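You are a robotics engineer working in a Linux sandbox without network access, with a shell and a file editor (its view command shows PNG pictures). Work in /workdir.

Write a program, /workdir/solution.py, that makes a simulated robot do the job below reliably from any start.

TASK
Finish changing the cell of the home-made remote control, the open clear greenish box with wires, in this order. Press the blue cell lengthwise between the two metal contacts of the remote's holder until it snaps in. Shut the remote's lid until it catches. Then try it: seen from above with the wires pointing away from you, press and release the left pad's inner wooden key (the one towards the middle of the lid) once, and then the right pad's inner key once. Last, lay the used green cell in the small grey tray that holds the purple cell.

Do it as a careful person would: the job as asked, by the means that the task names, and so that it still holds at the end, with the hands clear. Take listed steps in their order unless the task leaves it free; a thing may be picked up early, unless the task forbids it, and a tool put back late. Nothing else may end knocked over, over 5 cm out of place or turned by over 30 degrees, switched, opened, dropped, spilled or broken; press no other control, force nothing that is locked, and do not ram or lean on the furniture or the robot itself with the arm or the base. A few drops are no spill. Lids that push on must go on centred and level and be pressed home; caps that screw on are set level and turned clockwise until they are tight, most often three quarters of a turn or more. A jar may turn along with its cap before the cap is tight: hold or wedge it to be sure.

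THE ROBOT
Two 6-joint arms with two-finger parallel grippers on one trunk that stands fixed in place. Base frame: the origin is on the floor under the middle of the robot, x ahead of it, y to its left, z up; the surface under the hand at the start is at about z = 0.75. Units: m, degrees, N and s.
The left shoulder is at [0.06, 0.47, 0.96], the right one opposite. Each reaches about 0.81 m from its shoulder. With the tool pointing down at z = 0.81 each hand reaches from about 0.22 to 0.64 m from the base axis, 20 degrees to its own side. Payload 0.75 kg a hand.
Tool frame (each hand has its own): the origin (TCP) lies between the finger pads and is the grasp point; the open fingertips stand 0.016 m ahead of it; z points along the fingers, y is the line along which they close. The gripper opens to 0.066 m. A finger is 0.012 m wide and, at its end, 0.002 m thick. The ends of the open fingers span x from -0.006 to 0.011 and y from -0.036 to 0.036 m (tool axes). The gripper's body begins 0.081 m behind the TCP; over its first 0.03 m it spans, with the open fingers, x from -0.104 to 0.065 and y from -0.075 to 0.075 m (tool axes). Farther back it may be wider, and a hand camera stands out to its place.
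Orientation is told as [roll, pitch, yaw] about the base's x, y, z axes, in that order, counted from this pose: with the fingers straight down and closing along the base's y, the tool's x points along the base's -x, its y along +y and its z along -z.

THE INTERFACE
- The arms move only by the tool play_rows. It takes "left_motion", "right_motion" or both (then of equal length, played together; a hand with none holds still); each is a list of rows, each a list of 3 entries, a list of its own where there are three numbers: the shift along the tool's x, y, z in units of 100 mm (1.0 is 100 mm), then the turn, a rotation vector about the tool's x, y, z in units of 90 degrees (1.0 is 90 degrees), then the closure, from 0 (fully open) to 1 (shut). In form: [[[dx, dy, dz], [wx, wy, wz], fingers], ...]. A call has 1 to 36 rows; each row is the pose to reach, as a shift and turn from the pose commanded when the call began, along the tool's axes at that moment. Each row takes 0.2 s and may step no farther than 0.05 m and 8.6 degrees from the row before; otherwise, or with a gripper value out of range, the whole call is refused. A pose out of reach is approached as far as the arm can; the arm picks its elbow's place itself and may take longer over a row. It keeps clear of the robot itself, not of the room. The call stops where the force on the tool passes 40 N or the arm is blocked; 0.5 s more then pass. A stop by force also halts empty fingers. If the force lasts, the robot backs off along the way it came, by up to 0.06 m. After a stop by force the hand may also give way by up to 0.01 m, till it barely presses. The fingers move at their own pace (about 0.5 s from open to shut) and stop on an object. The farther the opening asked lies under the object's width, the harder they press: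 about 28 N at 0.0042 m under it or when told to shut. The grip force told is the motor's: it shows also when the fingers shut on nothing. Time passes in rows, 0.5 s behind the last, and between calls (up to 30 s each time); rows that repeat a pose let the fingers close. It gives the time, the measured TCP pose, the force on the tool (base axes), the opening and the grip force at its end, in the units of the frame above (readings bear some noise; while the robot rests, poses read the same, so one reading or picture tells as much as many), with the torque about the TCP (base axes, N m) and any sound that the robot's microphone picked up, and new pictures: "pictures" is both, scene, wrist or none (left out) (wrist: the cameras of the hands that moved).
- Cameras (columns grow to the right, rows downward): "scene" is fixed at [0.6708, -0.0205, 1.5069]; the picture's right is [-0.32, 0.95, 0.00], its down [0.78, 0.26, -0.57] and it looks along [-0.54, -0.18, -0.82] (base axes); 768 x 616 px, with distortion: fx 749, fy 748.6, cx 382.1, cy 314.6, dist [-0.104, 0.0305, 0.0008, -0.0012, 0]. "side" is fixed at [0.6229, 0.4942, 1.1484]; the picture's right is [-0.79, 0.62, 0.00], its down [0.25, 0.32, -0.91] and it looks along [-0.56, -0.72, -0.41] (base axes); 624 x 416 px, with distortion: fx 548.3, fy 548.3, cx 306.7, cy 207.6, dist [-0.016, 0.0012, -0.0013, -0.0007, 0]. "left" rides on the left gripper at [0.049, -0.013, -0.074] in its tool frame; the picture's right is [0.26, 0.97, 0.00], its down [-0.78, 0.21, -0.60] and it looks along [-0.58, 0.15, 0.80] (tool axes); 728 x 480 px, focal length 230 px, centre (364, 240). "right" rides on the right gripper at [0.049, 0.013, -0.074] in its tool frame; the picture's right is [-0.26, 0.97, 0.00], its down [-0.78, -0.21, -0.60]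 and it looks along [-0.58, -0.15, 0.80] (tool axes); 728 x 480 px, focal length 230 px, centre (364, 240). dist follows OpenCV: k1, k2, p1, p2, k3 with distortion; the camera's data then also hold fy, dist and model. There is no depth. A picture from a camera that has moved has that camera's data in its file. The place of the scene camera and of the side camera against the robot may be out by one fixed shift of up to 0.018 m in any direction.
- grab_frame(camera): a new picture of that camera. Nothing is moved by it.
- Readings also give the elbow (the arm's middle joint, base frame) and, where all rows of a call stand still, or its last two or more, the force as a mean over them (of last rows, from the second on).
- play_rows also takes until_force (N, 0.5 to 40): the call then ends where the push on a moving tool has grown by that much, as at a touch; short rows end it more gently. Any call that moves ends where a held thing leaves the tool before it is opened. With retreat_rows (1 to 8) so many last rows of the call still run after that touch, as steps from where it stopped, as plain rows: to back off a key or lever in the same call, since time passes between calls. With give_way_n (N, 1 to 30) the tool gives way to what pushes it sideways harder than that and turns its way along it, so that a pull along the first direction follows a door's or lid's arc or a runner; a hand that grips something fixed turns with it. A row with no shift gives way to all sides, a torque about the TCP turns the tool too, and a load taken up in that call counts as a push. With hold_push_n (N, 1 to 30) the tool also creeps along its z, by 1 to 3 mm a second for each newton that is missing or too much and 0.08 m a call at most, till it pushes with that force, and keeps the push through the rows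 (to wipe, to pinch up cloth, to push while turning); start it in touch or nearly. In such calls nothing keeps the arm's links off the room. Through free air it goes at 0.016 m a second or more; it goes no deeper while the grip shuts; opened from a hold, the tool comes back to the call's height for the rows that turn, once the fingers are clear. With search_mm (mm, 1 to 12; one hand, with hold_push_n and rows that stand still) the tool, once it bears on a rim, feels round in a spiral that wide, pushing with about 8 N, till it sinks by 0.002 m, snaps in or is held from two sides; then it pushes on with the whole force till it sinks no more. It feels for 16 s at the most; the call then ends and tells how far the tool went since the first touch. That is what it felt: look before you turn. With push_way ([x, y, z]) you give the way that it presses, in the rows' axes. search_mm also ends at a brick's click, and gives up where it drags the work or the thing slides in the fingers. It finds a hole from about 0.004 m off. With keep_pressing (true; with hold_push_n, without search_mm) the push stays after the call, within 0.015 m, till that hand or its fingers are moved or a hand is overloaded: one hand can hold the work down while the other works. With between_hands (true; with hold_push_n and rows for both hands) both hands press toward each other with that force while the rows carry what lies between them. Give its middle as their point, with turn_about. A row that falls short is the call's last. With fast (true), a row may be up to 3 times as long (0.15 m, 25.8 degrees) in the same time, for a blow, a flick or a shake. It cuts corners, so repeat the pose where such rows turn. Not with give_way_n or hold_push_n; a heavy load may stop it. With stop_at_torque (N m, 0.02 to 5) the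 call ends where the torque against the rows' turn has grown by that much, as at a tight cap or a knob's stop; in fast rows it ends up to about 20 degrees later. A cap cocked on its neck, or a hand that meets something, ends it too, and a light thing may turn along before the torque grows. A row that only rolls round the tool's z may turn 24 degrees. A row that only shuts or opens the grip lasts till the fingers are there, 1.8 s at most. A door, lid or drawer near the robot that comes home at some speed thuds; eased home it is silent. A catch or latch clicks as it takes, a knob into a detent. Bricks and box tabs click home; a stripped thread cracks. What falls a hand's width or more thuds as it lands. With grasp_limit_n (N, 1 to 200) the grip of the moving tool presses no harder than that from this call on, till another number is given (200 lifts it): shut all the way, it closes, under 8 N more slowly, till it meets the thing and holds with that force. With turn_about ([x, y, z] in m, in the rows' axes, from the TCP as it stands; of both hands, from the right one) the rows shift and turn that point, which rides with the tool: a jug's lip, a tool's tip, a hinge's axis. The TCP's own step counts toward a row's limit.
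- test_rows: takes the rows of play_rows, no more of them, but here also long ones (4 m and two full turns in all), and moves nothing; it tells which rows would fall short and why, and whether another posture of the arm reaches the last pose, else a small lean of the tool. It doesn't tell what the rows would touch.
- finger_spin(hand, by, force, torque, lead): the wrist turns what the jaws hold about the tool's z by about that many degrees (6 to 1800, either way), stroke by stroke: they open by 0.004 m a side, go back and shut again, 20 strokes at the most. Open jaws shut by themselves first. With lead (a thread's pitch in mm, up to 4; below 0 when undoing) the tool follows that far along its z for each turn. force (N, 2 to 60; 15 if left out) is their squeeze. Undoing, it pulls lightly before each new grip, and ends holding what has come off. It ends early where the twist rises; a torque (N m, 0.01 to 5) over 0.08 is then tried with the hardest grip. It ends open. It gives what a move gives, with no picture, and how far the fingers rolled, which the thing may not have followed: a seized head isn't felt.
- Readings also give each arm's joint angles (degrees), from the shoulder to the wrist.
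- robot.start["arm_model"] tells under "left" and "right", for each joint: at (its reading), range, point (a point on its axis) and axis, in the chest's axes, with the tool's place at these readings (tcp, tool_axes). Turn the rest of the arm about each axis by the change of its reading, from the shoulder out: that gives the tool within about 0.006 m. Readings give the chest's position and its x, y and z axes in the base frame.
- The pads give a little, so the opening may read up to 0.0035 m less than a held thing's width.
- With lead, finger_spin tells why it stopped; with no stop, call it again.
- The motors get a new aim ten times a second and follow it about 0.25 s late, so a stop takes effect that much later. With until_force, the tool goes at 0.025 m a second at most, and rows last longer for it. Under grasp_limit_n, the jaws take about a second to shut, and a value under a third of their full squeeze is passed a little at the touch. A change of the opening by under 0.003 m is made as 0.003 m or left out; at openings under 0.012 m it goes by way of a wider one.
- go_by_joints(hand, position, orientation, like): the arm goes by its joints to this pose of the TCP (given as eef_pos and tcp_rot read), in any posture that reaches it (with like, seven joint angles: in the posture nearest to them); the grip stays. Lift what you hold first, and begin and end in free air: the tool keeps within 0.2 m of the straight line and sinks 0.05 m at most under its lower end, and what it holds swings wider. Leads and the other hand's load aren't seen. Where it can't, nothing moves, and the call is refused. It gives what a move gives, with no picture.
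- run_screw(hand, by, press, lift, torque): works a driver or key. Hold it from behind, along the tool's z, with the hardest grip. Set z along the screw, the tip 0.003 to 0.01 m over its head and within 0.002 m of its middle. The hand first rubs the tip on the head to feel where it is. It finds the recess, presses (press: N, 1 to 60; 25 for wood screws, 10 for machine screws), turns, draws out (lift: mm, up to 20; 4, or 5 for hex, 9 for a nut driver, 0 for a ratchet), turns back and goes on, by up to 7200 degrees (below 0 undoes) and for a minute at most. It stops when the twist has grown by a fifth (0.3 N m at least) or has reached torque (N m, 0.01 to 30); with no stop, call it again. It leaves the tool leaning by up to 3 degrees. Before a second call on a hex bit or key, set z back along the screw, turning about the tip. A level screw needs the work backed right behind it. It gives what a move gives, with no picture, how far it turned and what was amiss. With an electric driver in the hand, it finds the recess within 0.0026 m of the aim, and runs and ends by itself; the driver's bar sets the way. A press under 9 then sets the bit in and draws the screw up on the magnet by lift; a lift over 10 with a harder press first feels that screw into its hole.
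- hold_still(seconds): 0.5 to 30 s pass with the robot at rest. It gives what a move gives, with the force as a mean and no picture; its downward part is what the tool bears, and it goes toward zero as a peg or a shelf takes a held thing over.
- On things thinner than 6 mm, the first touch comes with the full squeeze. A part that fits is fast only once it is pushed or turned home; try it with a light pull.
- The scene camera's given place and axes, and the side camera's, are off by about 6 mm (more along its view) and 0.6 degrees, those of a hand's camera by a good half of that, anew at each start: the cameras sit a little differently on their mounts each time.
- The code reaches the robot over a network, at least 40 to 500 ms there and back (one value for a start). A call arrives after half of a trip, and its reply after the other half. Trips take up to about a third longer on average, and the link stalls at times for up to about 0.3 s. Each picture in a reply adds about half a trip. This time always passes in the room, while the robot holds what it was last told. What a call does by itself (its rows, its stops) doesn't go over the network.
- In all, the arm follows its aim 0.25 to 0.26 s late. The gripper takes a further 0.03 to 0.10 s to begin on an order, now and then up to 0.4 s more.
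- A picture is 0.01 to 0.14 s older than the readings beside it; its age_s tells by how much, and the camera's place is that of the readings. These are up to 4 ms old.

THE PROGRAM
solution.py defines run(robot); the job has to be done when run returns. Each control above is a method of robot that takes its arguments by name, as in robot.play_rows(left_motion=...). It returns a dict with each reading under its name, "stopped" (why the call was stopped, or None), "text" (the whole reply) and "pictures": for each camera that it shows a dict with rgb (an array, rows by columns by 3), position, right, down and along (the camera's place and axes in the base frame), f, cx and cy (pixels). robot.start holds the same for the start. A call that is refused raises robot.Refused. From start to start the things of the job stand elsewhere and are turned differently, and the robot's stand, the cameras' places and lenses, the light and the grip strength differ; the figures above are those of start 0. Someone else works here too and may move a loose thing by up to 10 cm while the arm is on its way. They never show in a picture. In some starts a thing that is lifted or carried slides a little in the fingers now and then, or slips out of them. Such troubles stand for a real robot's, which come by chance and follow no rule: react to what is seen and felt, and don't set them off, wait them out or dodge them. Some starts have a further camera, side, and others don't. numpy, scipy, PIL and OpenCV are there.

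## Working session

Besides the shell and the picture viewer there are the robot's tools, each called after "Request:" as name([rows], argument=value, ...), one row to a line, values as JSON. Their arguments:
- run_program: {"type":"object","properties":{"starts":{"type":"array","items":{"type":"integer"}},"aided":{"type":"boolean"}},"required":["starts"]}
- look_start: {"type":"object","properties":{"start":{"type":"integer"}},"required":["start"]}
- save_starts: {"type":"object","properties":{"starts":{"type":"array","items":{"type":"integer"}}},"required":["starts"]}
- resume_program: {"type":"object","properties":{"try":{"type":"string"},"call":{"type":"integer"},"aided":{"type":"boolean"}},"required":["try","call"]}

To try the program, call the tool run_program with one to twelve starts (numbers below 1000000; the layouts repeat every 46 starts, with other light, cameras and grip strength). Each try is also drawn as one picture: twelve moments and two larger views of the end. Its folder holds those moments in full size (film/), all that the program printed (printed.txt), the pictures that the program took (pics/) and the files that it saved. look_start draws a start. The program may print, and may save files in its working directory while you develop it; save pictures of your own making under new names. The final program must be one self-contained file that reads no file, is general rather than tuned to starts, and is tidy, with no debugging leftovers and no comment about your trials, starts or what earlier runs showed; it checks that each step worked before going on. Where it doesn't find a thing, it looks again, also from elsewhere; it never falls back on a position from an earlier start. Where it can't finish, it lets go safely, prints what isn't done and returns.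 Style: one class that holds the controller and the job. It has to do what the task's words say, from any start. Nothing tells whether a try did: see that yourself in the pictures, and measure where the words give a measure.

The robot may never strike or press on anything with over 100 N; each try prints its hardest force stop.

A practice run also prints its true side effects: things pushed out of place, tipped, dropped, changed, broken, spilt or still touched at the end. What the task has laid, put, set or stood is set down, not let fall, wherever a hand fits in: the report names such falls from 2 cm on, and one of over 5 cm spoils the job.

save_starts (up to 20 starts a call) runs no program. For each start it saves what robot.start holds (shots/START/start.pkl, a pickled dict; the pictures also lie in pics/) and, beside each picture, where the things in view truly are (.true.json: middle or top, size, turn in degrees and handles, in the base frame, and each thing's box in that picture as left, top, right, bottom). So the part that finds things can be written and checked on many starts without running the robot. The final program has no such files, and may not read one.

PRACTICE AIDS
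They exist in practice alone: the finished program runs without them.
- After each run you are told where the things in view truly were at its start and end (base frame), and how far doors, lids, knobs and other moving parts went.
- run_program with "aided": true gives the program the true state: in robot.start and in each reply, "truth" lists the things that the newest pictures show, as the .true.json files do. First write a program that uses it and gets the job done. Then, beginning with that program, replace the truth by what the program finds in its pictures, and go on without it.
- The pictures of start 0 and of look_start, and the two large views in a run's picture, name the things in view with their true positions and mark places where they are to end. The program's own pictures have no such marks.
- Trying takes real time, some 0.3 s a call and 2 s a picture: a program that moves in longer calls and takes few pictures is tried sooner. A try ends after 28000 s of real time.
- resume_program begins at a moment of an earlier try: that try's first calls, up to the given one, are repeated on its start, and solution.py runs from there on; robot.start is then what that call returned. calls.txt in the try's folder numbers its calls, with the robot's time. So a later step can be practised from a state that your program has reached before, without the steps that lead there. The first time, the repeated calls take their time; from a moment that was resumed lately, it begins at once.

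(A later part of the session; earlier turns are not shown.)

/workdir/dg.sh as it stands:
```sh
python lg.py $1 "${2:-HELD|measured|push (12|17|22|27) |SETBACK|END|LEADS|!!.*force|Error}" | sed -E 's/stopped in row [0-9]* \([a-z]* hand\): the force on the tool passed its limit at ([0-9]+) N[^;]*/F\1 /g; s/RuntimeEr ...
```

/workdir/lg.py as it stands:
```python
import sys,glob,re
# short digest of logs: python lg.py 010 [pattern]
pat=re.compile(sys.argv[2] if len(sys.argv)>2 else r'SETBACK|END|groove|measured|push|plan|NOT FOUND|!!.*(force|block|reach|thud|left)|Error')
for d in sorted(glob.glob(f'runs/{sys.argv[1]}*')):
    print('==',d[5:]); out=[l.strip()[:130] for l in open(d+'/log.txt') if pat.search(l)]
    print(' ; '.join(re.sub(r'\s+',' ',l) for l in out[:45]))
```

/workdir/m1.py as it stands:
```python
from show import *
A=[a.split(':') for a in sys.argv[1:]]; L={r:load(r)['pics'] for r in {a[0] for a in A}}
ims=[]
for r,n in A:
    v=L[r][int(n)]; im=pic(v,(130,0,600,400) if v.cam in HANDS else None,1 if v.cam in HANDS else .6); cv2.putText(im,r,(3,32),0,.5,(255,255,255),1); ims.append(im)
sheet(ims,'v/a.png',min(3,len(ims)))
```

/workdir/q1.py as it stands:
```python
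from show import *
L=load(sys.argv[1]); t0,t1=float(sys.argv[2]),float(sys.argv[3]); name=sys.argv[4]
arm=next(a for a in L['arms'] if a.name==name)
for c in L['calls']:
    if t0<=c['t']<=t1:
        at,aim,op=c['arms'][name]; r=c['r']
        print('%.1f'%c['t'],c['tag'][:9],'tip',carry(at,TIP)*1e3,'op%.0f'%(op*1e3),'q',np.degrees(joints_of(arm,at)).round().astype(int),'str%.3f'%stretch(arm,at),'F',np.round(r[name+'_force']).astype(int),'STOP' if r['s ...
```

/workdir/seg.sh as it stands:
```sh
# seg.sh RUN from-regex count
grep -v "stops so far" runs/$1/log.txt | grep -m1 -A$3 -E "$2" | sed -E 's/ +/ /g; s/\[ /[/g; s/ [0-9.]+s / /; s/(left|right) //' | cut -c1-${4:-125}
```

View /workdir/v/a.png

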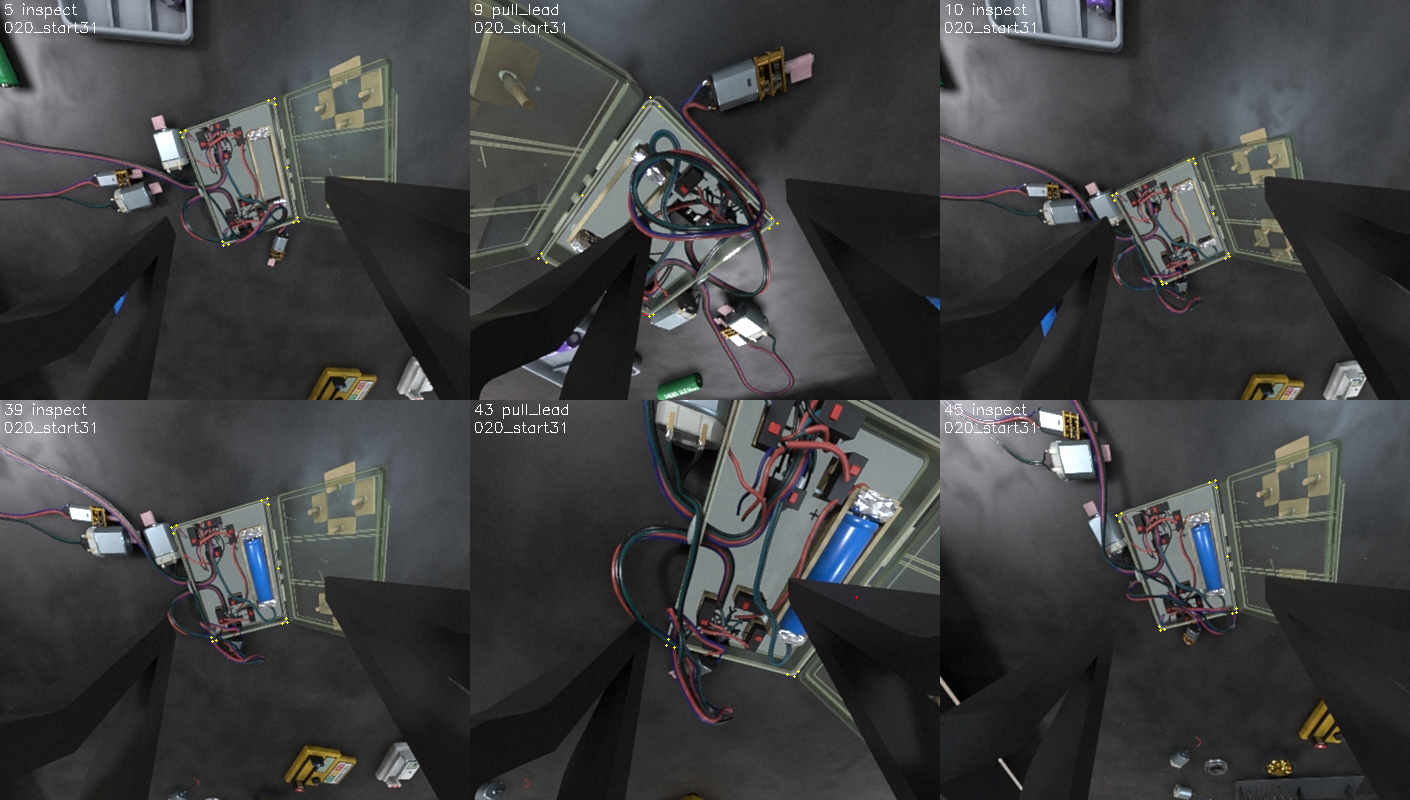

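Request:
run_program(starts=[0,2,3,4,5,10,30,36], aided=true)

```text
start 0: the program ran to its end; ended at 256 s after 179 calls; force stops 0; side effects: none; picture: runs/021_start0/film.png
truly, at the start (base frame, m): remote control middle [0.376, -0.056, 0.76], turned -71.0 degrees; remote control lid middle [0.318, -0.076, 0.792], turned to 120.2 degrees (shut 0.0, open 125.0); left pad inner key middle [0.305, -0.062, 0.795], slid to -0.0 (shut 0.0, open 0.002); right pad inner key middle [0.318, -0.1, 0.797], slid to -0.0 (shut 0.0, open 0.002); lithium cell middle [0.243, -0.008, 0.757], turned -6.0 degrees; cell tray top [0.34, 0.1, 0.753], turned -90.0 degrees; wire snippet middle [0.41, -0.379, 0.751], turned -70.0 degrees; left pad forward key middle [0.294, -0.051, 0.808], slid to -0.0 (shut 0.0, open 0.002); left pad outer key middle [0.295, -0.036, 0.797], slid to -0.0 (shut 0.0, open 0.002); spare motor middle [0.385, -0.41, 0.758], turned -30.0 degrees; lithium cell middle [0.364, 0.1, 0.761], turned -89.0 degrees; brass tip cleaner middle [0.525, -0.415, 0.761], turned -90.0 degrees; cell tray middle [0.34, 0.1, 0.757], turned -90.0 degrees; solder coil middle [0.44, -0.44, 0.754], turned -90.0 degrees; test button middle [0.581, -0.342, 0.765], slid to -0.0 (shut 0.0, open 0.002); left pad reverse key middle [0.306, -0.047, 0.785], slid to -0.0 (shut 0.0, open 0.002)
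truly, at the end (base frame, m): remote control middle [0.387, -0.058, 0.76], turned -70.0 degrees; remote control lid middle [0.385, -0.058, 0.77], turned to -0.0 degrees (shut 0.0, open 125.0); left pad inner key middle [0.386, -0.039, 0.775], slid to -0.0 (shut 0.0, open 0.002); right pad inner key middle [0.401, -0.076, 0.775], slid to -0.0 (shut 0.0, open 0.002); lithium cell middle [0.338, 0.095, 0.761], turned -89.0 degrees; cell tray top [0.34, 0.1, 0.753], turned -90.0 degrees; spare motor middle [0.385, -0.41, 0.758], turned -30.0 degrees; craft stick offcut middle [0.375, 0.5, 0.751], turned -18.0 degrees; spare motor middle [0.39, -0.51, 0.758], turned -110.0 degrees; wire snippet middle [0.41, -0.379, 0.751], turned -70.0 degrees; solder coil middle [0.44, -0.44, 0.754], turned -90.0 degrees; craft stick offcut middle [0.375, 0.302, 0.751], turned 10.0 degrees; cardboard plate middle [0.45, 0.39, 0.751], turned -86.0 degrees; wire snippet middle [0.429, -0.555, 0.751], turned 35.0 degrees; cardboard plate middle [0.45, 0.57, 0.751], turned -97.0 degrees; craft stick middle [0.44, 0.266, 0.751], turned -82.0 degrees
truly, parts that move: remote control lid turns from 0 (shut) to 125 (open) degrees: 120.2 at the start, -0 to 123 on the way, -0 at the end; left pad inner key slides from 0 (shut) to 2 (open) mm: -0 at the start, -0 to -0 on the way, -0 at the end; right pad inner key slides from 0 (shut) to 2 (open) mm: -0 at the start, -0 to -0 on the way, -0 at the end; left pad forward key slides from 0 (shut) to 2 (open) mm: -0 at the start, -0 to -0 on the way, -0 at the end; left pad outer key slides from 0 (shut) to 2 (open) mm: -0 at the start, -0 to -0 on the way, -0 at the end; test button slides from 0 (shut) to 2 (open) mm: -0 at the start, -0 to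 -0 on the way, -0 at the end; left pad reverse key slides from 0 (shut) to 2 (open) mm: -0 at the start, -0 to -0 on the way, -0 at the end; near gear motor flag turns from 0 (shut) to 360 (open) degrees: 0 at the start, 0 to 0 on the way, 0 at the end
The job is done.

start 2: the program ran to its end; ended at 264 s after 196 calls; force stops 0; side effects: none; picture: runs/021_start2/film.png
truly, at the start (base frame, m): remote control middle [0.515, 0.109, 0.76], turned 143.0 degrees; remote control lid middle [0.552, 0.157, 0.792], turned to 120.2 degrees (shut 0.0, open 125.0); left pad inner key middle [0.571, 0.153, 0.795], slid to -0.0 (shut 0.0, open 0.002); right pad inner key middle [0.539, 0.178, 0.797], slid to -0.0 (shut 0.0, open 0.002); lithium cell middle [0.3, 0.096, 0.757], turned -161.0 degrees; cell tray top [0.39, 0.15, 0.753], turned -90.0 degrees; right pad forward key middle [0.533, 0.191, 0.809], slid to -0.0 (shut 0.0, open 0.002); lithium cell middle [0.35, -0.12, 0.757], turned -90.0 degrees; lithium cell middle [0.414, 0.15, 0.761], turned -89.0 degrees; right pad outer key middle [0.519, 0.192, 0.796], slid to -0.0 (shut 0.0, open 0.002); cell tray middle [0.39, 0.15, 0.757], turned -90.0 degrees; right pad reverse key middle [0.525, 0.179, 0.785], slid to -0.0 (shut 0.0, open 0.002); green and black wire middle [0.389, 0.024, 0.753]; blue and red wire middle [0.388, 0.025, 0.753]; craft stick middle [0.49, 0.235, 0.751], turned -87.0 degrees; craft stick middle [0.497, 0.262, 0.751], turned -80.0 degrees
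truly, at the end (base frame, m): remote control middle [0.508, 0.109, 0.76], turned 144.0 degrees; remote control lid middle [0.51, 0.109, 0.77], turned to -0.0 degrees (shut 0.0, open 125.0); left pad inner key middle [0.52, 0.094, 0.775], slid to -0.0 (shut 0.0, open 0.002); right pad inner key middle [0.487, 0.116, 0.775], slid to -0.0 (shut 0.0, open 0.002); lithium cell middle [0.391, 0.15, 0.761], turned 89.0 degrees; cell tray top [0.39, 0.15, 0.753], turned -90.0 degrees; spare motor middle [0.44, -0.46, 0.758], turned -110.0 degrees; spare motor middle [0.435, -0.36, 0.758], turned -30.0 degrees; craft stick offcut middle [0.425, 0.352, 0.751], turned 10.0 degrees; craft stick offcut middle [0.425, 0.55, 0.751], turned -18.0 degrees; solder coil middle [0.49, -0.39, 0.754], turned -90.0 degrees; cardboard plate middle [0.5, 0.44, 0.751], turned -86.0 degrees; craft stick middle [0.49, 0.316, 0.751], turned -82.0 degrees; craft stick middle [0.504, 0.289, 0.751], turned -87.0 degrees; pliers middle [0.454, -0.632, 0.756], turned -78.0 degrees; craft stick middle [0.497, 0.262, 0.751], turned -80.0 degrees
truly, parts that move: remote control lid turns from 0 (shut) to 125 (open) degrees: 120.2 at the start, -0 to 121.7 on the way, -0 at the end; left pad inner key slides from 0 (shut) to 2 (open) mm: -0 at the start, -0 to -0 on the way, -0 at the end; right pad inner key slides from 0 (shut) to 2 (open) mm: -0 at the start, -0 to -0 on the way, -0 at the end; right pad forward key slides from 0 (shut) to 2 (open) mm: -0 at the start, -0 to -0 on the way, -0 at the end; right pad outer key slides from 0 (shut) to 2 (open) mm: -0 at the start, -0 to -0 on the way, -0 at the end; right pad reverse key slides from 0 (shut) to 2 (open) mm: -0 at the start, -0 to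 -0 on the way, -0 at the end; far small motor flag turns from 0 (shut) to 360 (open) degrees: 0 at the start, 0 to 49548.4 on the way, 49548.4 at the end; test button slides from 0 (shut) to 2 (open) mm: -0 at the start, -0 to -0 on the way, -0 at the end
The job is done.

start 3: the program ran to its end; ended at 322 s after 191 calls; force stops 2, the hardest at 40 N; side effects: none; picture: runs/021_start3/film.png
truly, at the start (base frame, m): remote control middle [0.568, 0.149, 0.762], turned 6.0 degrees; remote control lid middle [0.574, 0.085, 0.789], turned to 122.0 degrees (shut 0.0, open 125.0); left pad inner key middle [0.557, 0.076, 0.792], slid to -0.0 (shut 0.0, open 0.002); right pad inner key middle [0.597, 0.079, 0.793], slid to -0.0 (shut 0.0, open 0.002); lithium cell middle [0.308, 0.162, 0.757], turned -49.0 degrees; cell tray top [0.39, 0.2, 0.753], turned -90.0 degrees; lithium cell middle [0.35, -0.07, 0.757], turned -90.0 degrees; left pad outer key middle [0.529, 0.072, 0.793], slid to -0.0 (shut 0.0, open 0.002); left pad forward key middle [0.544, 0.066, 0.803], slid to -0.0 (shut 0.0, open 0.002); lithium cell middle [0.414, 0.2, 0.761], turned -89.0 degrees; cell tray middle [0.39, 0.2, 0.757], turned -90.0 degrees; left pad reverse key middle [0.542, 0.081, 0.782], slid to -0.0 (shut 0.0, open 0.002); craft stick middle [0.49, 0.285, 0.751], turned -87.0 degrees; craft stick middle [0.497, 0.312, 0.751], turned -80.0 degrees; right pad forward key middle [0.611, 0.072, 0.804], slid to -0.0 (shut 0.0, open 0.002); craft stick middle [0.504, 0.339, 0.751], turned -87.0 degrees
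truly, at the end (base frame, m): remote control middle [0.567, 0.155, 0.761], turned 5.0 degrees; remote control lid middle [0.566, 0.153, 0.772], turned to -0.0 degrees (shut 0.0, open 125.0); left pad inner key middle [0.548, 0.157, 0.777], slid to -0.0 (shut 0.0, open 0.002); right pad inner key middle [0.588, 0.163, 0.778], slid to -0.0 (shut 0.0, open 0.002); lithium cell middle [0.391, 0.199, 0.761], turned 90.0 degrees; cell tray top [0.39, 0.2, 0.753], turned -90.0 degrees; craft stick offcut middle [0.425, 0.402, 0.751], turned 10.0 degrees; spare motor middle [0.44, -0.41, 0.758], turned -110.0 degrees; craft stick middle [0.49, 0.366, 0.751], turned -82.0 degrees; solder coil middle [0.49, -0.34, 0.754], turned -90.0 degrees; cardboard plate middle [0.5, 0.49, 0.751], turned -86.0 degrees; pliers middle [0.455, -0.582, 0.756], turned -78.0 degrees; craft stick middle [0.504, 0.339, 0.751], turned -87.0 degrees; craft stick offcut middle [0.425, 0.6, 0.751], turned -18.0 degrees; craft stick middle [0.497, 0.312, 0.751], turned -80.0 degrees; craft stick middle [0.49, 0.285, 0.751], turned -87.0 degrees
truly, parts that move: remote control lid turns from 0 (shut) to 125 (open) degrees: 122 at the start, -0 to 124.7 on the way, -0 at the end; left pad inner key slides from 0 (shut) to 2 (open) mm: -0 at the start, -0 to -0 on the way, -0 at the end; right pad inner key slides from 0 (shut) to 2 (open) mm: -0 at the start, -0 to -0 on the way, -0 at the end; left pad outer key slides from 0 (shut) to 2 (open) mm: -0 at the start, -0 to -0 on the way, -0 at the end; left pad forward key slides from 0 (shut) to 2 (open) mm: -0 at the start, -0 to -0 on the way, -0 at the end; left pad reverse key slides from 0 (shut) to 2 (open) mm: -0 at the start, -0 to -0 on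 the way, -0 at the end; right pad forward key slides from 0 (shut) to 2 (open) mm: -0 at the start, -0 to -0 on the way, -0 at the end; right pad reverse key slides from 0 (shut) to 2 (open) mm: -0 at the start, -0 to -0 on the way, -0 at the end
The job is done.

start 4: the program ran to its end; ended at 593 s after 249 calls; force stops 0; side effects: cell blue tipped; remote was dropped, not set down; picture: runs/021_start4/film.png
truly, at the start (base frame, m): remote control middle [0.34, -0.123, 0.76], turned 101.0 degrees; remote control lid middle [0.4, -0.111, 0.792], turned to 120.2 degrees (shut 0.0, open 125.0); left pad inner key middle [0.411, -0.127, 0.795], slid to -0.0 (shut 0.0, open 0.002); right pad inner key middle [0.404, -0.087, 0.797], slid to -0.0 (shut 0.0, open 0.002); lithium cell middle [0.247, 0.02, 0.757], turned -177.0 degrees; cell tray top [0.34, 0.05, 0.753], turned -90.0 degrees; left pad forward key middle [0.421, -0.139, 0.808], slid to -0.0 (shut 0.0, open 0.002); left pad outer key middle [0.417, -0.154, 0.797], slid to -0.0 (shut 0.0, open 0.002); left pad reverse key middle [0.408, -0.142, 0.785], slid to -0.0 (shut 0.0, open 0.002); lithium cell middle [0.3, -0.22, 0.757], turned -90.0 degrees; right pad forward key middle [0.408, -0.073, 0.809], slid to -0.0 (shut 0.0, open 0.002); lithium cell middle [0.364, 0.05, 0.761], turned -89.0 degrees; cell tray middle [0.34, 0.05, 0.757], turned -90.0 degrees; right pad outer key middle [0.398, -0.063, 0.796], slid to -0.0 (shut 0.0, open 0.002); right pad reverse key middle [0.395, -0.077, 0.785], slid to -0.0 (shut 0.0, open 0.002); near gear motor flag middle [0.295, -0.032, 0.755], turned to 0.0 degrees (shut 0.0, open 360.0)
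truly, at the end (base frame, m): remote control middle [0.238, -0.512, 0.765], turned 144.0 degrees; remote control lid middle [0.278, -0.459, 0.79], turned to 125.0 degrees (shut 0.0, open 125.0); left pad inner key middle [0.297, -0.463, 0.792], slid to -0.0 (shut 0.0, open 0.002); right pad inner key middle [0.265, -0.438, 0.793], slid to -0.0 (shut 0.0, open 0.002); lithium cell middle [0.247, 0.02, 0.757], turned -177.0 degrees; cell tray top [0.34, 0.05, 0.753], turned -90.0 degrees; right pad forward key middle [0.26, -0.424, 0.804], slid to -0.0 (shut 0.0, open 0.002); left pad forward key middle [0.313, -0.464, 0.803], slid to -0.0 (shut 0.0, open 0.002); right pad outer key middle [0.244, -0.424, 0.793], slid to -0.0 (shut 0.0, open 0.002); left pad outer key middle [0.32, -0.479, 0.793], slid to -0.0 (shut 0.0, open 0.002); right pad reverse key middle [0.25, -0.439, 0.783], slid to -0.0 (shut 0.0, open 0.002); left pad reverse key middle [0.303, -0.478, 0.782], slid to -0.0 (shut 0.0, open 0.002); near small motor middle [0.298, -0.381, 0.758], turned 2.0 degrees; near small motor flag middle [0.298, -0.376, 0.758], turned to 1.2 degrees (shut 0.0, open 360.0); lithium cell middle [0.258, -0.497, 0.769], turned 151.0 degrees; near gear motor middle [0.27, -0.387, 0.756], turned 13.0 degrees
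truly, parts that move: remote control lid turns from 0 (shut) to 125 (open) degrees: 120.2 at the start, 120.2 to 125 on the way, 125 at the end; left pad inner key slides from 0 (shut) to 2 (open) mm: -0 at the start, -0 to -0 on the way, -0 at the end; right pad inner key slides from 0 (shut) to 2 (open) mm: -0 at the start, -0 to -0 on the way, -0 at the end; left pad forward key slides from 0 (shut) to 2 (open) mm: -0 at the start, -0 to -0 on the way, -0 at the end; left pad outer key slides from 0 (shut) to 2 (open) mm: -0 at the start, -0 to -0 on the way, -0 at the end; left pad reverse key slides from 0 (shut) to 2 (open) mm: -0 at the start, -0 to -0 on the way, -0 at the end; right pad forward key slides from 0 (shut) to 2 (open) mm: -0 at the start, -0 to -0 on the way, -0 at the end; right pad outer key slides from 0 (shut) to 2 (open) mm: -0 at the start, -0 to -0 on the way, -0 at the end
Setback: the remote is not where it was.
Setback: the remote is not where it was.
Setback: the remote is not where it was.
Setback: the remote is not where it was.
Setback: the remote was not found.
Setback: the remote is not where it was.
Not done: press the blue cell into the holder; shut the lid; press the left pad's inner key; press the right pad's inner key; lay the green cell in the tray.

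start 5: the program ran to its end; ended at 479 s after 363 calls; force stops 0; side effects: none; picture: runs/021_start5/film.png
truly, at the start (base frame, m): remote control middle [0.401, -0.044, 0.76], turned -139.0 degrees; remote control lid middle [0.361, 0.003, 0.792], turned to 120.2 degrees (shut 0.0, open 125.0); left pad inner key middle [0.369, 0.02, 0.795], slid to -0.0 (shut 0.0, open 0.002); right pad inner key middle [0.338, -0.006, 0.797], slid to -0.0 (shut 0.0, open 0.002); lithium cell middle [0.291, 0.015, 0.757], turned 98.0 degrees; cell tray top [0.39, 0.1, 0.753], turned -90.0 degrees; left pad forward key middle [0.375, 0.034, 0.808], slid to -0.0 (shut 0.0, open 0.002); left pad outer key middle [0.39, 0.039, 0.797], slid to -0.0 (shut 0.0, open 0.002); lithium cell middle [0.414, 0.1, 0.761], turned -89.0 degrees; cell tray middle [0.39, 0.1, 0.757], turned -90.0 degrees; left pad reverse key middle [0.384, 0.024, 0.785], slid to -0.0 (shut 0.0, open 0.002); right pad forward key middle [0.324, -0.009, 0.809], slid to -0.0 (shut 0.0, open 0.002); craft stick middle [0.49, 0.185, 0.751], turned -87.0 degrees; craft stick middle [0.497, 0.212, 0.751], turned -80.0 degrees; craft stick middle [0.504, 0.239, 0.751], turned -87.0 degrees; craft stick offcut middle [0.425, 0.302, 0.751], turned 10.0 degrees
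truly, at the end (base frame, m): remote control middle [0.41, -0.041, 0.76], turned -140.0 degrees; remote control lid middle [0.41, -0.04, 0.77], turned to -0.0 degrees (shut 0.0, open 125.0); left pad inner key middle [0.428, -0.034, 0.775], slid to -0.0 (shut 0.0, open 0.002); right pad inner key middle [0.398, -0.061, 0.775], slid to -0.0 (shut 0.0, open 0.002); lithium cell middle [0.389, 0.101, 0.761], turned 89.0 degrees; cell tray top [0.39, 0.1, 0.753], turned -90.0 degrees; spare motor middle [0.435, -0.41, 0.758], turned -30.0 degrees; wire snippet middle [0.415, -0.469, 0.751], turned -20.0 degrees; craft stick offcut middle [0.425, 0.5, 0.751], turned -18.0 degrees; spare motor middle [0.44, -0.51, 0.758], turned -110.0 degrees; craft stick offcut middle [0.425, 0.302, 0.751], turned 10.0 degrees; solder coil middle [0.49, -0.44, 0.754], turned -90.0 degrees; cardboard plate middle [0.5, 0.39, 0.751], turned -86.0 degrees; craft stick middle [0.49, 0.266, 0.751], turned -82.0 degrees; cardboard plate middle [0.5, 0.57, 0.751], turned -97.0 degrees; craft stick middle [0.504, 0.239, 0.751], turned -87.0 degrees
truly, parts that move: remote control lid turns from 0 (shut) to 125 (open) degrees: 120.2 at the start, -0 to 125 on the way, -0 at the end; left pad inner key slides from 0 (shut) to 2 (open) mm: -0 at the start, -0 to -0 on the way, -0 at the end; right pad inner key slides from 0 (shut) to 2 (open) mm: -0 at the start, -0 to -0 on the way, -0 at the end; left pad forward key slides from 0 (shut) to 2 (open) mm: -0 at the start, -0 to -0 on the way, -0 at the end; left pad outer key slides from 0 (shut) to 2 (open) mm: -0 at the start, -0 to -0 on the way, -0 at the end; left pad reverse key slides from 0 (shut) to 2 (open) mm: -0 at the start, -0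 to -0 on the way, -0 at the end; right pad forward key slides from 0 (shut) to 2 (open) mm: -0 at the start, -0 to -0 on the way, -0 at the end; near small motor flag turns from 0 (shut) to 360 (open) degrees: -0 at the start, -0 to 52291 on the way, 52291 at the end
Setback: the blue cell lies askew on the holder.
Setback: the cell sticks in the holder.
Setback: the hand did not settle at the blue cell.
Setback: the cell sticks in the holder.
Setback: the blue cell has slid in the fingers.
The job is done.

start 10: the program ran to its end; ended at 341 s after 199 calls; force stops 0; side effects: none; picture: runs/021_start10/film.png
truly, at the start (base frame, m): remote control middle [0.385, -0.117, 0.76], turned -177.0 degrees; remote control lid middle [0.383, -0.056, 0.792], turned to 120.2 degrees (shut 0.0, open 125.0); left pad inner key middle [0.4, -0.047, 0.795], slid to -0.0 (shut 0.0, open 0.002); right pad inner key middle [0.36, -0.049, 0.797], slid to -0.0 (shut 0.0, open 0.002); lithium cell middle [0.244, 0.044, 0.757], turned -24.0 degrees; cell tray top [0.34, 0.1, 0.753], turned -90.0 degrees; right pad forward key middle [0.347, -0.042, 0.809], slid to -0.0 (shut 0.0, open 0.002); left pad forward key middle [0.413, -0.04, 0.808], slid to -0.0 (shut 0.0, open 0.002); right pad outer key middle [0.335, -0.05, 0.796], slid to -0.0 (shut 0.0, open 0.002); lithium cell middle [0.364, 0.1, 0.761], turned -89.0 degrees; left pad outer key middle [0.428, -0.045, 0.797], slid to -0.0 (shut 0.0, open 0.002); cell tray middle [0.34, 0.1, 0.757], turned -90.0 degrees; right pad reverse key middle [0.348, -0.056, 0.785], slid to -0.0 (shut 0.0, open 0.002); left pad reverse key middle [0.414, -0.053, 0.785], slid to -0.0 (shut 0.0, open 0.002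); far gear motor middle [0.358, -0.22, 0.755], turned -7.0 degrees; blue and red wire middle [0.341, -0.262, 0.753]
truly, at the end (base frame, m): remote control middle [0.381, -0.128, 0.76], turned -175.0 degrees; remote control lid middle [0.382, -0.127, 0.77], turned to -0.0 degrees (shut 0.0, open 125.0); left pad inner key middle [0.4, -0.131, 0.775], slid to -0.0 (shut 0.0, open 0.002); right pad inner key middle [0.36, -0.137, 0.775], slid to -0.0 (shut 0.0, open 0.002); lithium cell middle [0.34, 0.101, 0.761], turned 90.0 degrees; cell tray top [0.34, 0.1, 0.753], turned -90.0 degrees; spare motor middle [0.385, -0.41, 0.758], turned -30.0 degrees; craft stick offcut middle [0.375, 0.5, 0.751], turned -18.0 degrees; spare motor middle [0.39, -0.51, 0.758], turned -110.0 degrees; wire snippet middle [0.41, -0.38, 0.751], turned -70.0 degrees; craft stick offcut middle [0.375, 0.302, 0.751], turned 10.0 degrees; solder coil middle [0.44, -0.44, 0.754], turned -90.0 degrees; cardboard plate middle [0.45, 0.39, 0.751], turned -86.0 degrees; green and black wire middle [0.34, -0.269, 0.753]; blue and red wire middle [0.338, -0.268, 0.753]; craft stick middle [0.44, 0.266, 0.751], turned -82.0 degrees
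truly, parts that move: remote control lid turns from 0 (shut) to 125 (open) degrees: 120.2 at the start, -0 to 123.2 on the way, -0 at the end; left pad inner key slides from 0 (shut) to 2 (open) mm: -0 at the start, -0 to -0 on the way, -0 at the end; right pad inner key slides from 0 (shut) to 2 (open) mm: -0 at the start, -0 to -0 on the way, -0 at the end; right pad forward key slides from 0 (shut) to 2 (open) mm: -0 at the start, -0 to -0 on the way, -0 at the end; left pad forward key slides from 0 (shut) to 2 (open) mm: -0 at the start, -0 to -0 on the way, -0 at the end; right pad outer key slides from 0 (shut) to 2 (open) mm: -0 at the start, -0 to -0 on the way, -0 at the end; left pad outer key slides from 0 (shut) to 2 (open) mm: -0 at the start, -0 to -0 on the way, -0 at the end; right pad reverse key slides from 0 (shut) to 2 (open) mm: -0 at the start, -0 to -0 on the way, -0 at the end
The job is done.

start 30: the program ran to its end; ended at 304 s after 208 calls; force stops 0; side effects: none; picture: runs/021_start30/film.png
truly, at the start (base frame, m): remote control middle [0.432, -0.137, 0.761], turned 68.0 degrees; remote control lid middle [0.49, -0.161, 0.791], turned to 121.6 degrees (shut 0.0, open 125.0); left pad inner key middle [0.491, -0.18, 0.793], slid to -0.0 (shut 0.0, open 0.002); right pad inner key middle [0.507, -0.143, 0.795], slid to -0.0 (shut 0.0, open 0.002); lithium cell middle [0.306, -0.049, 0.757], turned 20.0 degrees; cell tray top [0.39, 0.05, 0.753], turned -90.0 degrees; lithium cell middle [0.414, 0.05, 0.761], turned -89.0 degrees; cell tray middle [0.39, 0.05, 0.757], turned -90.0 degrees; blue and red wire middle [0.406, -0.033, 0.759]; green and black wire middle [0.404, -0.034, 0.758]; near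 gear motor middle [0.422, -0.033, 0.757], turned -93.0 degrees; blue and red wire middle [0.425, -0.051, 0.759]; green and black wire middle [0.425, -0.051, 0.758]; far gear motor middle [0.348, -0.07, 0.755], turned -121.0 degrees; spare motor middle [0.435, -0.46, 0.758], turned -30.0 degrees; near small motor middle [0.417, -0.056, 0.758], turned -110.0 degrees
truly, at the end (base frame, m): remote control middle [0.426, -0.142, 0.76], turned 65.0 degrees; remote control lid middle [0.427, -0.144, 0.77], turned to -0.0 degrees (shut 0.0, open 125.0); left pad inner key middle [0.414, -0.157, 0.775], slid to -0.0 (shut 0.0, open 0.002); right pad inner key middle [0.43, -0.119, 0.775], slid to -0.0 (shut 0.0, open 0.002); lithium cell middle [0.388, 0.05, 0.761], turned -89.0 degrees; cell tray top [0.39, 0.051, 0.753], turned -90.0 degrees; craft stick offcut middle [0.425, 0.45, 0.751], turned -18.0 degrees; spare motor middle [0.435, -0.46, 0.758], turned -30.0 degrees; spare motor middle [0.44, -0.56, 0.758], turned -110.0 degrees; solder coil middle [0.49, -0.49, 0.754], turned -90.0 degrees; craft stick offcut middle [0.425, 0.252, 0.751], turned 10.0 degrees; cardboard plate middle [0.5, 0.34, 0.751], turned -86.0 degrees; cardboard plate middle [0.5, 0.52, 0.751], turned -97.0 degrees; left pad outer key middle [0.4, -0.181, 0.775], slid to -0.0 (shut 0.0, open 0.002); left pad reverse key middle [0.419, -0.175, 0.775], slid to -0.0 (shut 0.0, open 0.002); left pad forward key middle [0.395, -0.163, 0.775], slid to -0.0 (shut 0.0, open 0.002)
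truly, parts that move: remote control lid turns from 0 (shut) to 125 (open) degrees: 121.6 at the start, -0 to 125 on the way, -0 at the end; left pad inner key slides from 0 (shut) to 2 (open) mm: -0 at the start, -0 to -0 on the way, -0 at the end; right pad inner key slides from 0 (shut) to 2 (open) mm: -0 at the start, -0 to -0 on the way, -0 at the end; near small motor flag turns from 0 (shut) to 360 (open) degrees: 0 at the start, 0 to 42504.3 on the way, 42504.3 at the end; left pad outer key slides from 0 (shut) to 2 (open) mm: -0 at the start, -0 to -0 on the way, -0 at the end; left pad forward key slides from 0 (shut) to 2 (open) mm: -0 at the start, -0 to -0 on the way, -0 at the end; left pad reverse key slides from 0 (shut) to 2 (open) mm: -0 at the start, -0 to -0 on the way, -0 at the end; right pad forward key slides from 0 (shut) to 2 (open) mm: -0 at the start, -0 to -0 on the way, -0 at the end
The job is done.

start 36: the program ran to its end; ended at 274 s after 164 calls; force stops 0; side effects: none; picture: runs/021_start36/film.png
truly, at the start (base frame, m): remote control middle [0.421, -0.132, 0.76], turned -101.0 degrees; remote control lid middle [0.361, -0.119, 0.792], turned to 120.2 degrees (shut 0.0, open 125.0); left pad inner key middle [0.357, -0.101, 0.795], slid to -0.0 (shut 0.0, open 0.002); right pad inner key middle [0.348, -0.14, 0.797], slid to -0.0 (shut 0.0, open 0.002); lithium cell middle [0.305, -0.007, 0.757], turned 118.0 degrees; cell tray top [0.39, 0.1, 0.753], turned -90.0 degrees; near gear motor flag middle [0.426, -0.233, 0.755], turned to 0.0 degrees (shut 0.0, open 360.0); near gear motor middle [0.449, -0.23, 0.755], turned 99.0 degrees; near small motor middle [0.448, -0.21, 0.758], turned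 81.0 degrees; near small motor flag middle [0.443, -0.209, 0.758], turned to -0.0 degrees (shut 0.0, open 360.0); lithium cell middle [0.414, 0.1, 0.761], turned -89.0 degrees; right pad forward key middle [0.339, -0.151, 0.809], slid to -0.0 (shut 0.0, open 0.002); right pad outer key middle [0.344, -0.164, 0.796], slid to -0.0 (shut 0.0, open 0.002); cell tray middle [0.39, 0.1, 0.757], turned -90.0 degrees; left pad outer key middle [0.362, -0.073, 0.797], slid to -0.0 (shut 0.0, open 0.002); left pad forward key middle [0.353, -0.086, 0.808], slid to -0.0 (shut 0.0, open 0.002)
truly, at the end (base frame, m): remote control middle [0.421, -0.136, 0.76], turned -107.0 degrees; remote control lid middle [0.419, -0.134, 0.77], turned to -0.0 degrees (shut 0.0, open 125.0); left pad inner key middle [0.431, -0.119, 0.775], slid to -0.0 (shut 0.0, open 0.002); right pad inner key middle [0.421, -0.159, 0.775], slid to -0.0 (shut 0.0, open 0.002); lithium cell middle [0.39, 0.097, 0.761], turned -89.0 degrees; cell tray top [0.39, 0.1, 0.753], turned -90.0 degrees; spare motor middle [0.435, -0.41, 0.758], turned -30.0 degrees; craft stick offcut middle [0.425, 0.5, 0.751], turned -18.0 degrees; spare motor middle [0.44, -0.51, 0.758], turned -110.0 degrees; craft stick offcut middle [0.425, 0.302, 0.751], turned 10.0 degrees; solder coil middle [0.49, -0.44, 0.754], turned -90.0 degrees; cardboard plate middle [0.5, 0.39, 0.751], turned -86.0 degrees; near gear motor flag middle [0.426, -0.233, 0.755], turned to 0.0 degrees (shut 0.0, open 360.0); near gear motor middle [0.449, -0.23, 0.755], turned 99.0 degrees; craft stick middle [0.49, 0.266, 0.751], turned -82.0 degrees; right pad outer key middle [0.413, -0.182, 0.775], slid to -0.0 (shut 0.0, open 0.002)
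truly, parts that move: remote control lid turns from 0 (shut) to 125 (open) degrees: 120.2 at the start, -0 to 125 on the way, -0 at the end; left pad inner key slides from 0 (shut) to 2 (open) mm: -0 at the start, -0 to -0 on the way, -0 at the end; right pad inner key slides from 0 (shut) to 2 (open) mm: -0 at the start, -0 to -0 on the way, -0 at the end; near gear motor flag turns from 0 (shut) to 360 (open) degrees: 0 at the start, 0 to 0 on the way, 0 at the end; near small motor flag turns from 0 (shut) to 360 (open) degrees: -0 at the start, -0 to 54469.9 on the way, 54469.9 at the end; right pad forward key slides from 0 (shut) to 2 (open) mm: -0 at the start, -0 to -0 on the way, -0 at the end; right pad outer key slides from 0 (shut) to 2 (open) mm: -0 at the start, -0 to -0 on the way, -0 at the end; left pad outer key slides from 0 (shut) to 2 (open) mm: -0 at the start, -0 to -0 on the way, -0 at the end
The job is done.
```

```bash
cd /workdir; ./dg.sh 021 "HELD|measured|push (12|17|22|27) |SETBACK|END|LEADS|!!.*force|Error" 900
```

```text
== 021_start0
+3.5 -1.9,1.3,20.7 -8d tip15 T-1.8,21 ; +3.5 1.6,1.3,20.5 -7d tip15 T2.0,21 ; +3.5 1.6,1.3,21.0 -6d tip16 T1.0,21 ; +2.5 0.7,1.7,15.6 -2d tip11 T0.4,16 ; M1.0[0.2 -22.5 14. ] [57.1 -1.2 -4.3] ; push 12 'snap' L4 ; END 255.9 210 71
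== 021_start10
+3.5 -2.2,-0.3,20.8 -8d tip14 T-3.1,22 ; +3.5 -0.2,-1.2,21.5 -7d tip15 T-1.2,22 ; +3.5 3.1,-1.5,21.0 -6d tip15 T2.8,22 ; +3.5 5.7,-1.5,21.2 -5d tip15 T4.8,23 ; +3.5 7.7,-1.5,21.4 -3d tip15 T6.8,23 ; +3.5 -4.1,-1.1,20.6 -7d tip15 T-4.2,20 ; +3.5 -1.1,-1.4,19.6 -6d tip14 T-1.2,19 ; +3.5 0.9,-1.7,19.9 -5d tip14 T0.7,19 ; +3.5 0.7,-1.1,20.1 -4d tip15 T1.4,20 ; +2.5 0.4,0.5,16.5 -2d tip11 T0.1,16 ; M0.95[-0.9 -22.9 15.6] [57.1 -2.3 4.5] ; push 12 'snap' L1 ; END 341.2 272 81
== 021_start2
+3.5 1.8,-1.4,21.2 -8d tip15 T1.1,22 ; +3.5 2.0,-0.9,21.0 -7d tip15 T1.2,21 ; +2.5 1.1,0.5,16.3 -1d tip10 T0.5,17 ; M0.93[-0.1 -22.1 14.5] [57.3 -1.5 -0.4] ; push 12 'snap' L5 ; !! 136.1 stopped in row 4 (left hand): the held thing left the tool; the commanded pose is now the measured one {'stopped in row 4 ; END 263.9 220 76
== 021_start3
-3.5 2.0,-2.2,21.4 8d tip13 T1.4,21 ; -3.5 -1.2,-3.0,21.4 6d tip13 T-1.3,21 ; -3.5 -0.9,1.4,21.6 4d tip13 T-1.5,22 ; -2.5 -0.5,2.6,19.1 2d tip11 T-1.0,19 ; M1.0[0.1 -21.7 14.9] [57.2 0.1 -3. ] ; push 12 '' L10 ; M0.98[-0.1 -22. 10.8] [57.2 0.3 2.8] ; push 17 'snap' L18 ; !! 170.8 F40 ; the  ; !! 240.9 F40 ; the ; END 322.0 259 74
== 021_start30
-3.5 3.1,-1.3,22.0 7d tip15 T1.8,25 ; -3.5 -0.5,-1.7,21.2 6d tip15 T-1.4,24 ; -3.5 -3.7,-1.8,21.0 4d tip15 T-4.6,23 ; -3.5 -6.8,-2.4,21.3 3d tip15 T-8.6,24 ; -3.5 1.9,-2.4,20.3 8d tip14 T0.3,23 ; -3.5 -0.5,-2.0,20.1 6d tip13 T-1.5,22 ; -3.5 -0.3,-1.6,20.2 5d tip14 T-1.1,23 ; -2.5 0.6,-2.3,16.7 1d tip10 T0.1,19 ; M1.0[-0.6 -22.8 14.7] [57.2 2.6 -0.5] ; push 12 'snap' L1 ; LEADS 5 [24.5 11.3] [26.5 11.3] ; END 303.5 290 83
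== 021_start36
+3.5 -3.2,-1.3,21.8 -7d tip15 T-2.6,21 ; +3.5 0.2,1.0,21.3 -6d tip15 T0.8,21 ; +3.5 0.4,2.3,21.3 -5d tip15 T1.1,21 ; +2.5 -0.0,1.7,17.9 -3d tip12 T1.1,18 ; M1.0[-0.6 -22.8 14.5] [57.2 -1.6 2.3] ; push 12 'snap' L7 ; !! 135.7 stopped in row 3 (right hand): the held thing left the tool; the commanded pose is now the measured one {'stopped in row  ; END 274.0 213 63
== 021_start4
-3.5 2.8,-2.3,22.3 9d tip14 T2.5,23 ; -3.5 0.6,-1.6,23.2 7d tip15 T0.7,24 ; -3.5 -1.1,-1.5,22.2 6d tip14 T-1.4,23 ; -3.5 -3.4,-0.4,22.1 5d tip14 T-4.2,22 ; -3.5 -6.9,-1.0,22.0 4d tip14 T-7.3,22 ; -3.5 1.5,-0.9,19.3 7d tip11 T1.1,20 ; -3.5 -0.9,-1.1,19.4 6d tip11 T-2.0,20 ; -3.5 -0.8,-1.4,19.7 4d tip12 T-0.6,20 ; -2.5 -0.5,-1.0,18.4 2d tip11 T-0.5,19 ; -2.5 -0.4,-0.8,18.5 1d tip11 T-0.5,19 ; -2.5 -0.4,-0.8,17.8 0d tip11 T-0.1,18 ; SETBACK 116.8 ('the remote is not where it was') ; SETBACK 216.5 ('the remote is not where it was') ; SETBACK 312.0 ('the remote is not where it was') ; SETBACK 407.0 ('the remote is not where it was') ; SETBACK 492.1 ('the remote was not found') ; SETBACK 586.1 ('the remote is not where it was') ; END 593.0 426 91
== 021_start5
+3.5 -1.8,-1.0,21.3 -6d tip15 T-1.2,22 ; +3.5 1.2,-1.2,21.6 -4d tip16 T1.6,22 ; +3.5 1.5,-0.8,22.1 -3d tip16 T1.9,23 ; +2.5 2.0,-1.1,21.4 -2d tip16 T1.9,22 ; +2.5 1.8,-1.1,20.7 -1d tip15 T1.9,21 ; +2.5 1.4,-1.2,18.9 -0d tip13 T1.9,20 ; M0.87[-0. -22.1 13.8] [56.1 1.9 11.4] ; SETBACK 79.8 ('the blue cell lies askew on the holder') ; SETBACK 126.3 ('the cell sticks in the holder') ; SETBACK 178.6 ('the hand did not settle at the blue cell') ; SETBACK 220.9 ('the cell sticks in the holder') ; SETBACK 266.6 ('the blue cell has slid in the fingers') ; +3.5 -3.7,-1.9,23.2 -8d tip16 T-4.3,24 ; +3.5 -2.2,-1.8,23.9 -7d tip17 T-2.9,24 ; +3.5 0.5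,-0.4,23.7 -6d tip17 T0.6,24 ; +3.5 3.3,0.0,23.8 -4d tip17 T3.4,24 ; +3.5 5.5,0.3,23.3 -3d tip17 T4.8,24 ; +3.5 8.0,0.3,23.9 -2d tip18 T7.6,24 ; +3.5 -3.1,-0.8,20.7 -8d tip14 T-3.6,21 ; +3.5 -0.2,0.6,21.0 -7d tip14 T-0.2,22 ; +3.5 1.4,1.0,20.3 -6d tip14 T1.
```

```bash
cd /workdir; ./seg.sh 021_start4 "HELD-3.5 1.5" 26 170; python q1.py 021_start4 96 118 right
```

```text
 HELD-3.5 1.5,-0.9,19.3 7d tip11 T1.1,20
 move 102.2 3 err [1.4 -0.5 0.4] str 0.696 lean 10
 31 remote [0.74] d[0.1 -1. -0.2] tip[-3.9 -23.7 12.4] cell[-2.2 -23.4 18.3] [0.4 9.8] true[-2. -23. 20.] lid 122 rc [339 -127] 100
 HELD-3.5 -0.9,-1.1,19.4 6d tip11 T-2.0,20
 move 104.2 3 err [1.3 -0.3 0.9] str 0.698 lean 9
 32 remote [0.73] d[0.5 -3.4 0.3] tip[-3.9 -23.9 12.9] cell[-2.1 -23.8 18.7] [1.1 9.4] true[-0.6 -23.2 20. ] lid 122 rc [339 -131] 99
 HELD-3.5 -0.8,-1.4,19.7 4d tip12 T-0.6,20
 move 106.0 2 err [0.8 1.3 0.2] str 0.701 lean 7
 33 remote [0.73] d[0.2 -1.5 -0.3] tip[-4. -23.7 11.7] cell[-1.8 -23.3 17.5] [1. 6.9] true[-0.5 -22.2 19. ] lid 122 rc [340 -132] 99
 HELD-2.5 -0.5,-1.0,18.4 2d tip11 T-0.5,19
 move 107.9 2 err [0.5 0.8 0.5] str 0.703 lean 6
 34 remote [0.73] d[-0.1 -1.7 -0.3] tip[-4. -23.4 11.9] cell[-1.7 -23.2 17.8] [1.4 5.6] true[-0.5 -22.2 19. ] lid 122 rc [340 -133] 99
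 HELD-2.5 -0.4,-0.8,18.5 1d tip11 T-0.5,19
 move 109.8 2 err [0.5 1.5 -0.1] str 0.707 lean 5
 35 remote [0.72] d[-0.3 -0.4 0.1] tip[-4. -23.4 11.2] cell[-1.7 -23.2 16.9] [1.6 5.4] true[-0.1 -22.2 18. ] lid 122 rc [340 -134] 98
 HELD-2.5 -0.4,-0.8,17.8 0d tip11 T-0.1,18
 let_go t=110/86
 36 remote [-0.02, 0.14] NOT FOUND
SETBACK 116.8 RuntimeError('the remote is not where it was')
recover t=117/98
inspect remote t=120/102
 survey remote t=120/102
 move 124.8 19 err [0.1 0.3 5.4] str 0.566 lean 0
 37 scene remote [0.41, 0.29] NOT FOUND
 38 side remote [0.0, 0.09] NOT FOUND
 39 remote [0.26, 0.32] NOT FOUND
 move 134.0 8 err [0.7 -0.3 7.1] str 0.566 lean 0
96.3 lower tip [ 361.3 -121.6  769.9] op12 q [ 46 -48  93  12  35 119] str0.689 F [-9 -8  4] 
97.9 lower tip [ 361.1 -121.6  764.9] op12 q [ 45 -48  93  13  36 117] str0.691 F [-10  -9   4] 
100.1 insert tip [ 363.2 -124.8  764.5] op12 q [ 45 -47  92  11  36 119] str0.694 F [-8 -7  2] 
102.2 insert tip [ 363.7 -129.5  764.3] op12 q [ 45 -47  92  10  38 120] str0.696 F [-8 -9  3] 
104.2 insert tip [ 364.  -133.   764.7] op12 q [ 45 -47  91   8  39 121] str0.700 F [ -9 -10   1] 
106.0 insert tip [ 363.9 -134.2  763.4] op12 q [ 46 -47  91   3  40 126] str0.702 F [-7 -8  3] 
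107.9 insert tip [ 363.8 -136.2  763.6] op12 q [ 47 -47  90   2  41 128] str0.705 F [-10 -11   2] 
109.8 insert tip [ 363.6 -137.1  762.7] op12 q [ 47 -46  90   2  42 128] str0.709 F [-10 -10   3] 
112.4 let_go tip [ 363.5 -137.4  762.9] op16 q [ 47 -46  89   2  42 128] str0.711 F [-4 -5 -1] 
114.0 let_go tip [ 362.9 -138.6  769.8] op16 q [ 47 -47  90   2  44 128] str0.710 F [ 10  12 -10] 
115.6 let_go tip [ 362.  -141.2  798.8] op16 q [ 46 -51  90   2  47 128] str0.710 F [ -1   0 -10] 
116.8  tip [ 359.4 -159.6  802.3] op16 q [ 45 -52  90   2  52 127] str0.709 F [ 6  7 -8] 
```

```bash
cd /workdir; python m1.py 021_start4:30 021_start4:35 021_start4:36; python q1.py 021_start5 56 80 right;  python q1.py 021_start5 56 80 left | head -3
```

```text
57.4 lower tip [387.8 -27.2 779.8] op12 q [ 52 -32  57   6  59   4] str0.880 F [-13 -17   1] 
58.8 lower tip [391.3 -27.2 775. ] op12 q [ 51 -31  56   7  58   2] str0.882 F [-12 -16   4] 
60.0 lower tip [389.7 -24.2 770.8] op12 q [ 51 -30  55   7  59   2] str0.887 F [-13 -18   3] 
61.7 insert tip [386.4 -25.7 770.3] op12 q [ 51 -29  54   6  61   3] str0.890 F [-14 -17   3] 
63.5 insert tip [383.3 -27.8 770.7] op12 q [ 51 -29  53   7  63   3] str0.894 F [-14 -17   2] 
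65.1 insert tip [381.5 -29.8 771.2] op12 q [ 51 -29  53   7  64   3] str0.896 F [-10 -12   2] 
67.2 insert tip [381.1 -29.6 770.5] op12 q [ 51 -28  51   7  66   3] str0.901 F [-12 -15   6] 
69.1 insert tip [380.9 -29.7 769.7] op12 q [ 51 -27  50   7  67   3] str0.906 F [-12 -15   7] 
71.0 insert tip [381.  -29.4 767.8] op12 q [ 51 -26  48   7  69   3] str0.913 F [-14 -16   7] 
72.5 let_go tip [381.8 -30.  765.5] op15 q [ 51 -26  48   7  69   2] str0.913 F [2 3 7] 
74.2 let_go tip [380.7 -32.4 767.6] op15 q [ 51 -26  48   7  69   3] str0.913 F [16 21 -6] 
75.6 let_go tip [385.8 -37.1 796.1] op15 q [ 50 -28  47   7  73   3] str0.917 F [ 0  1 -9] 
76.6  tip [389.  -40.1 805.3] op15 q [ 50 -29  47   7  75   3] str0.918 F [ 2  3 -8] 
77.9  tip [401.3 -17.7 801. ] op26 q [ 52 -25  38   2  76   6] str0.944 F [-17 -21   1] 
79.8  tip [442.  -55.9 800.6] op0 q [ 46 -24  38   2  77   1] str0.946 F [-5 -4  3] 
57.4 lower tip [293.3 420.7 983.7] op66 q [-11 -99 111   0  78 -12] str0.564 F [-1  0  2] 
58.8 lower tip [293.3 420.7 983.7] op66 q [-11 -99 111   0  78 -12] str0.564 F [0 0 1] 
60.0 lower tip [293.3 420.7 983.7] op66 q [-11 -99 111   0  78 -12] str0.564 F [0 1 1] 
```

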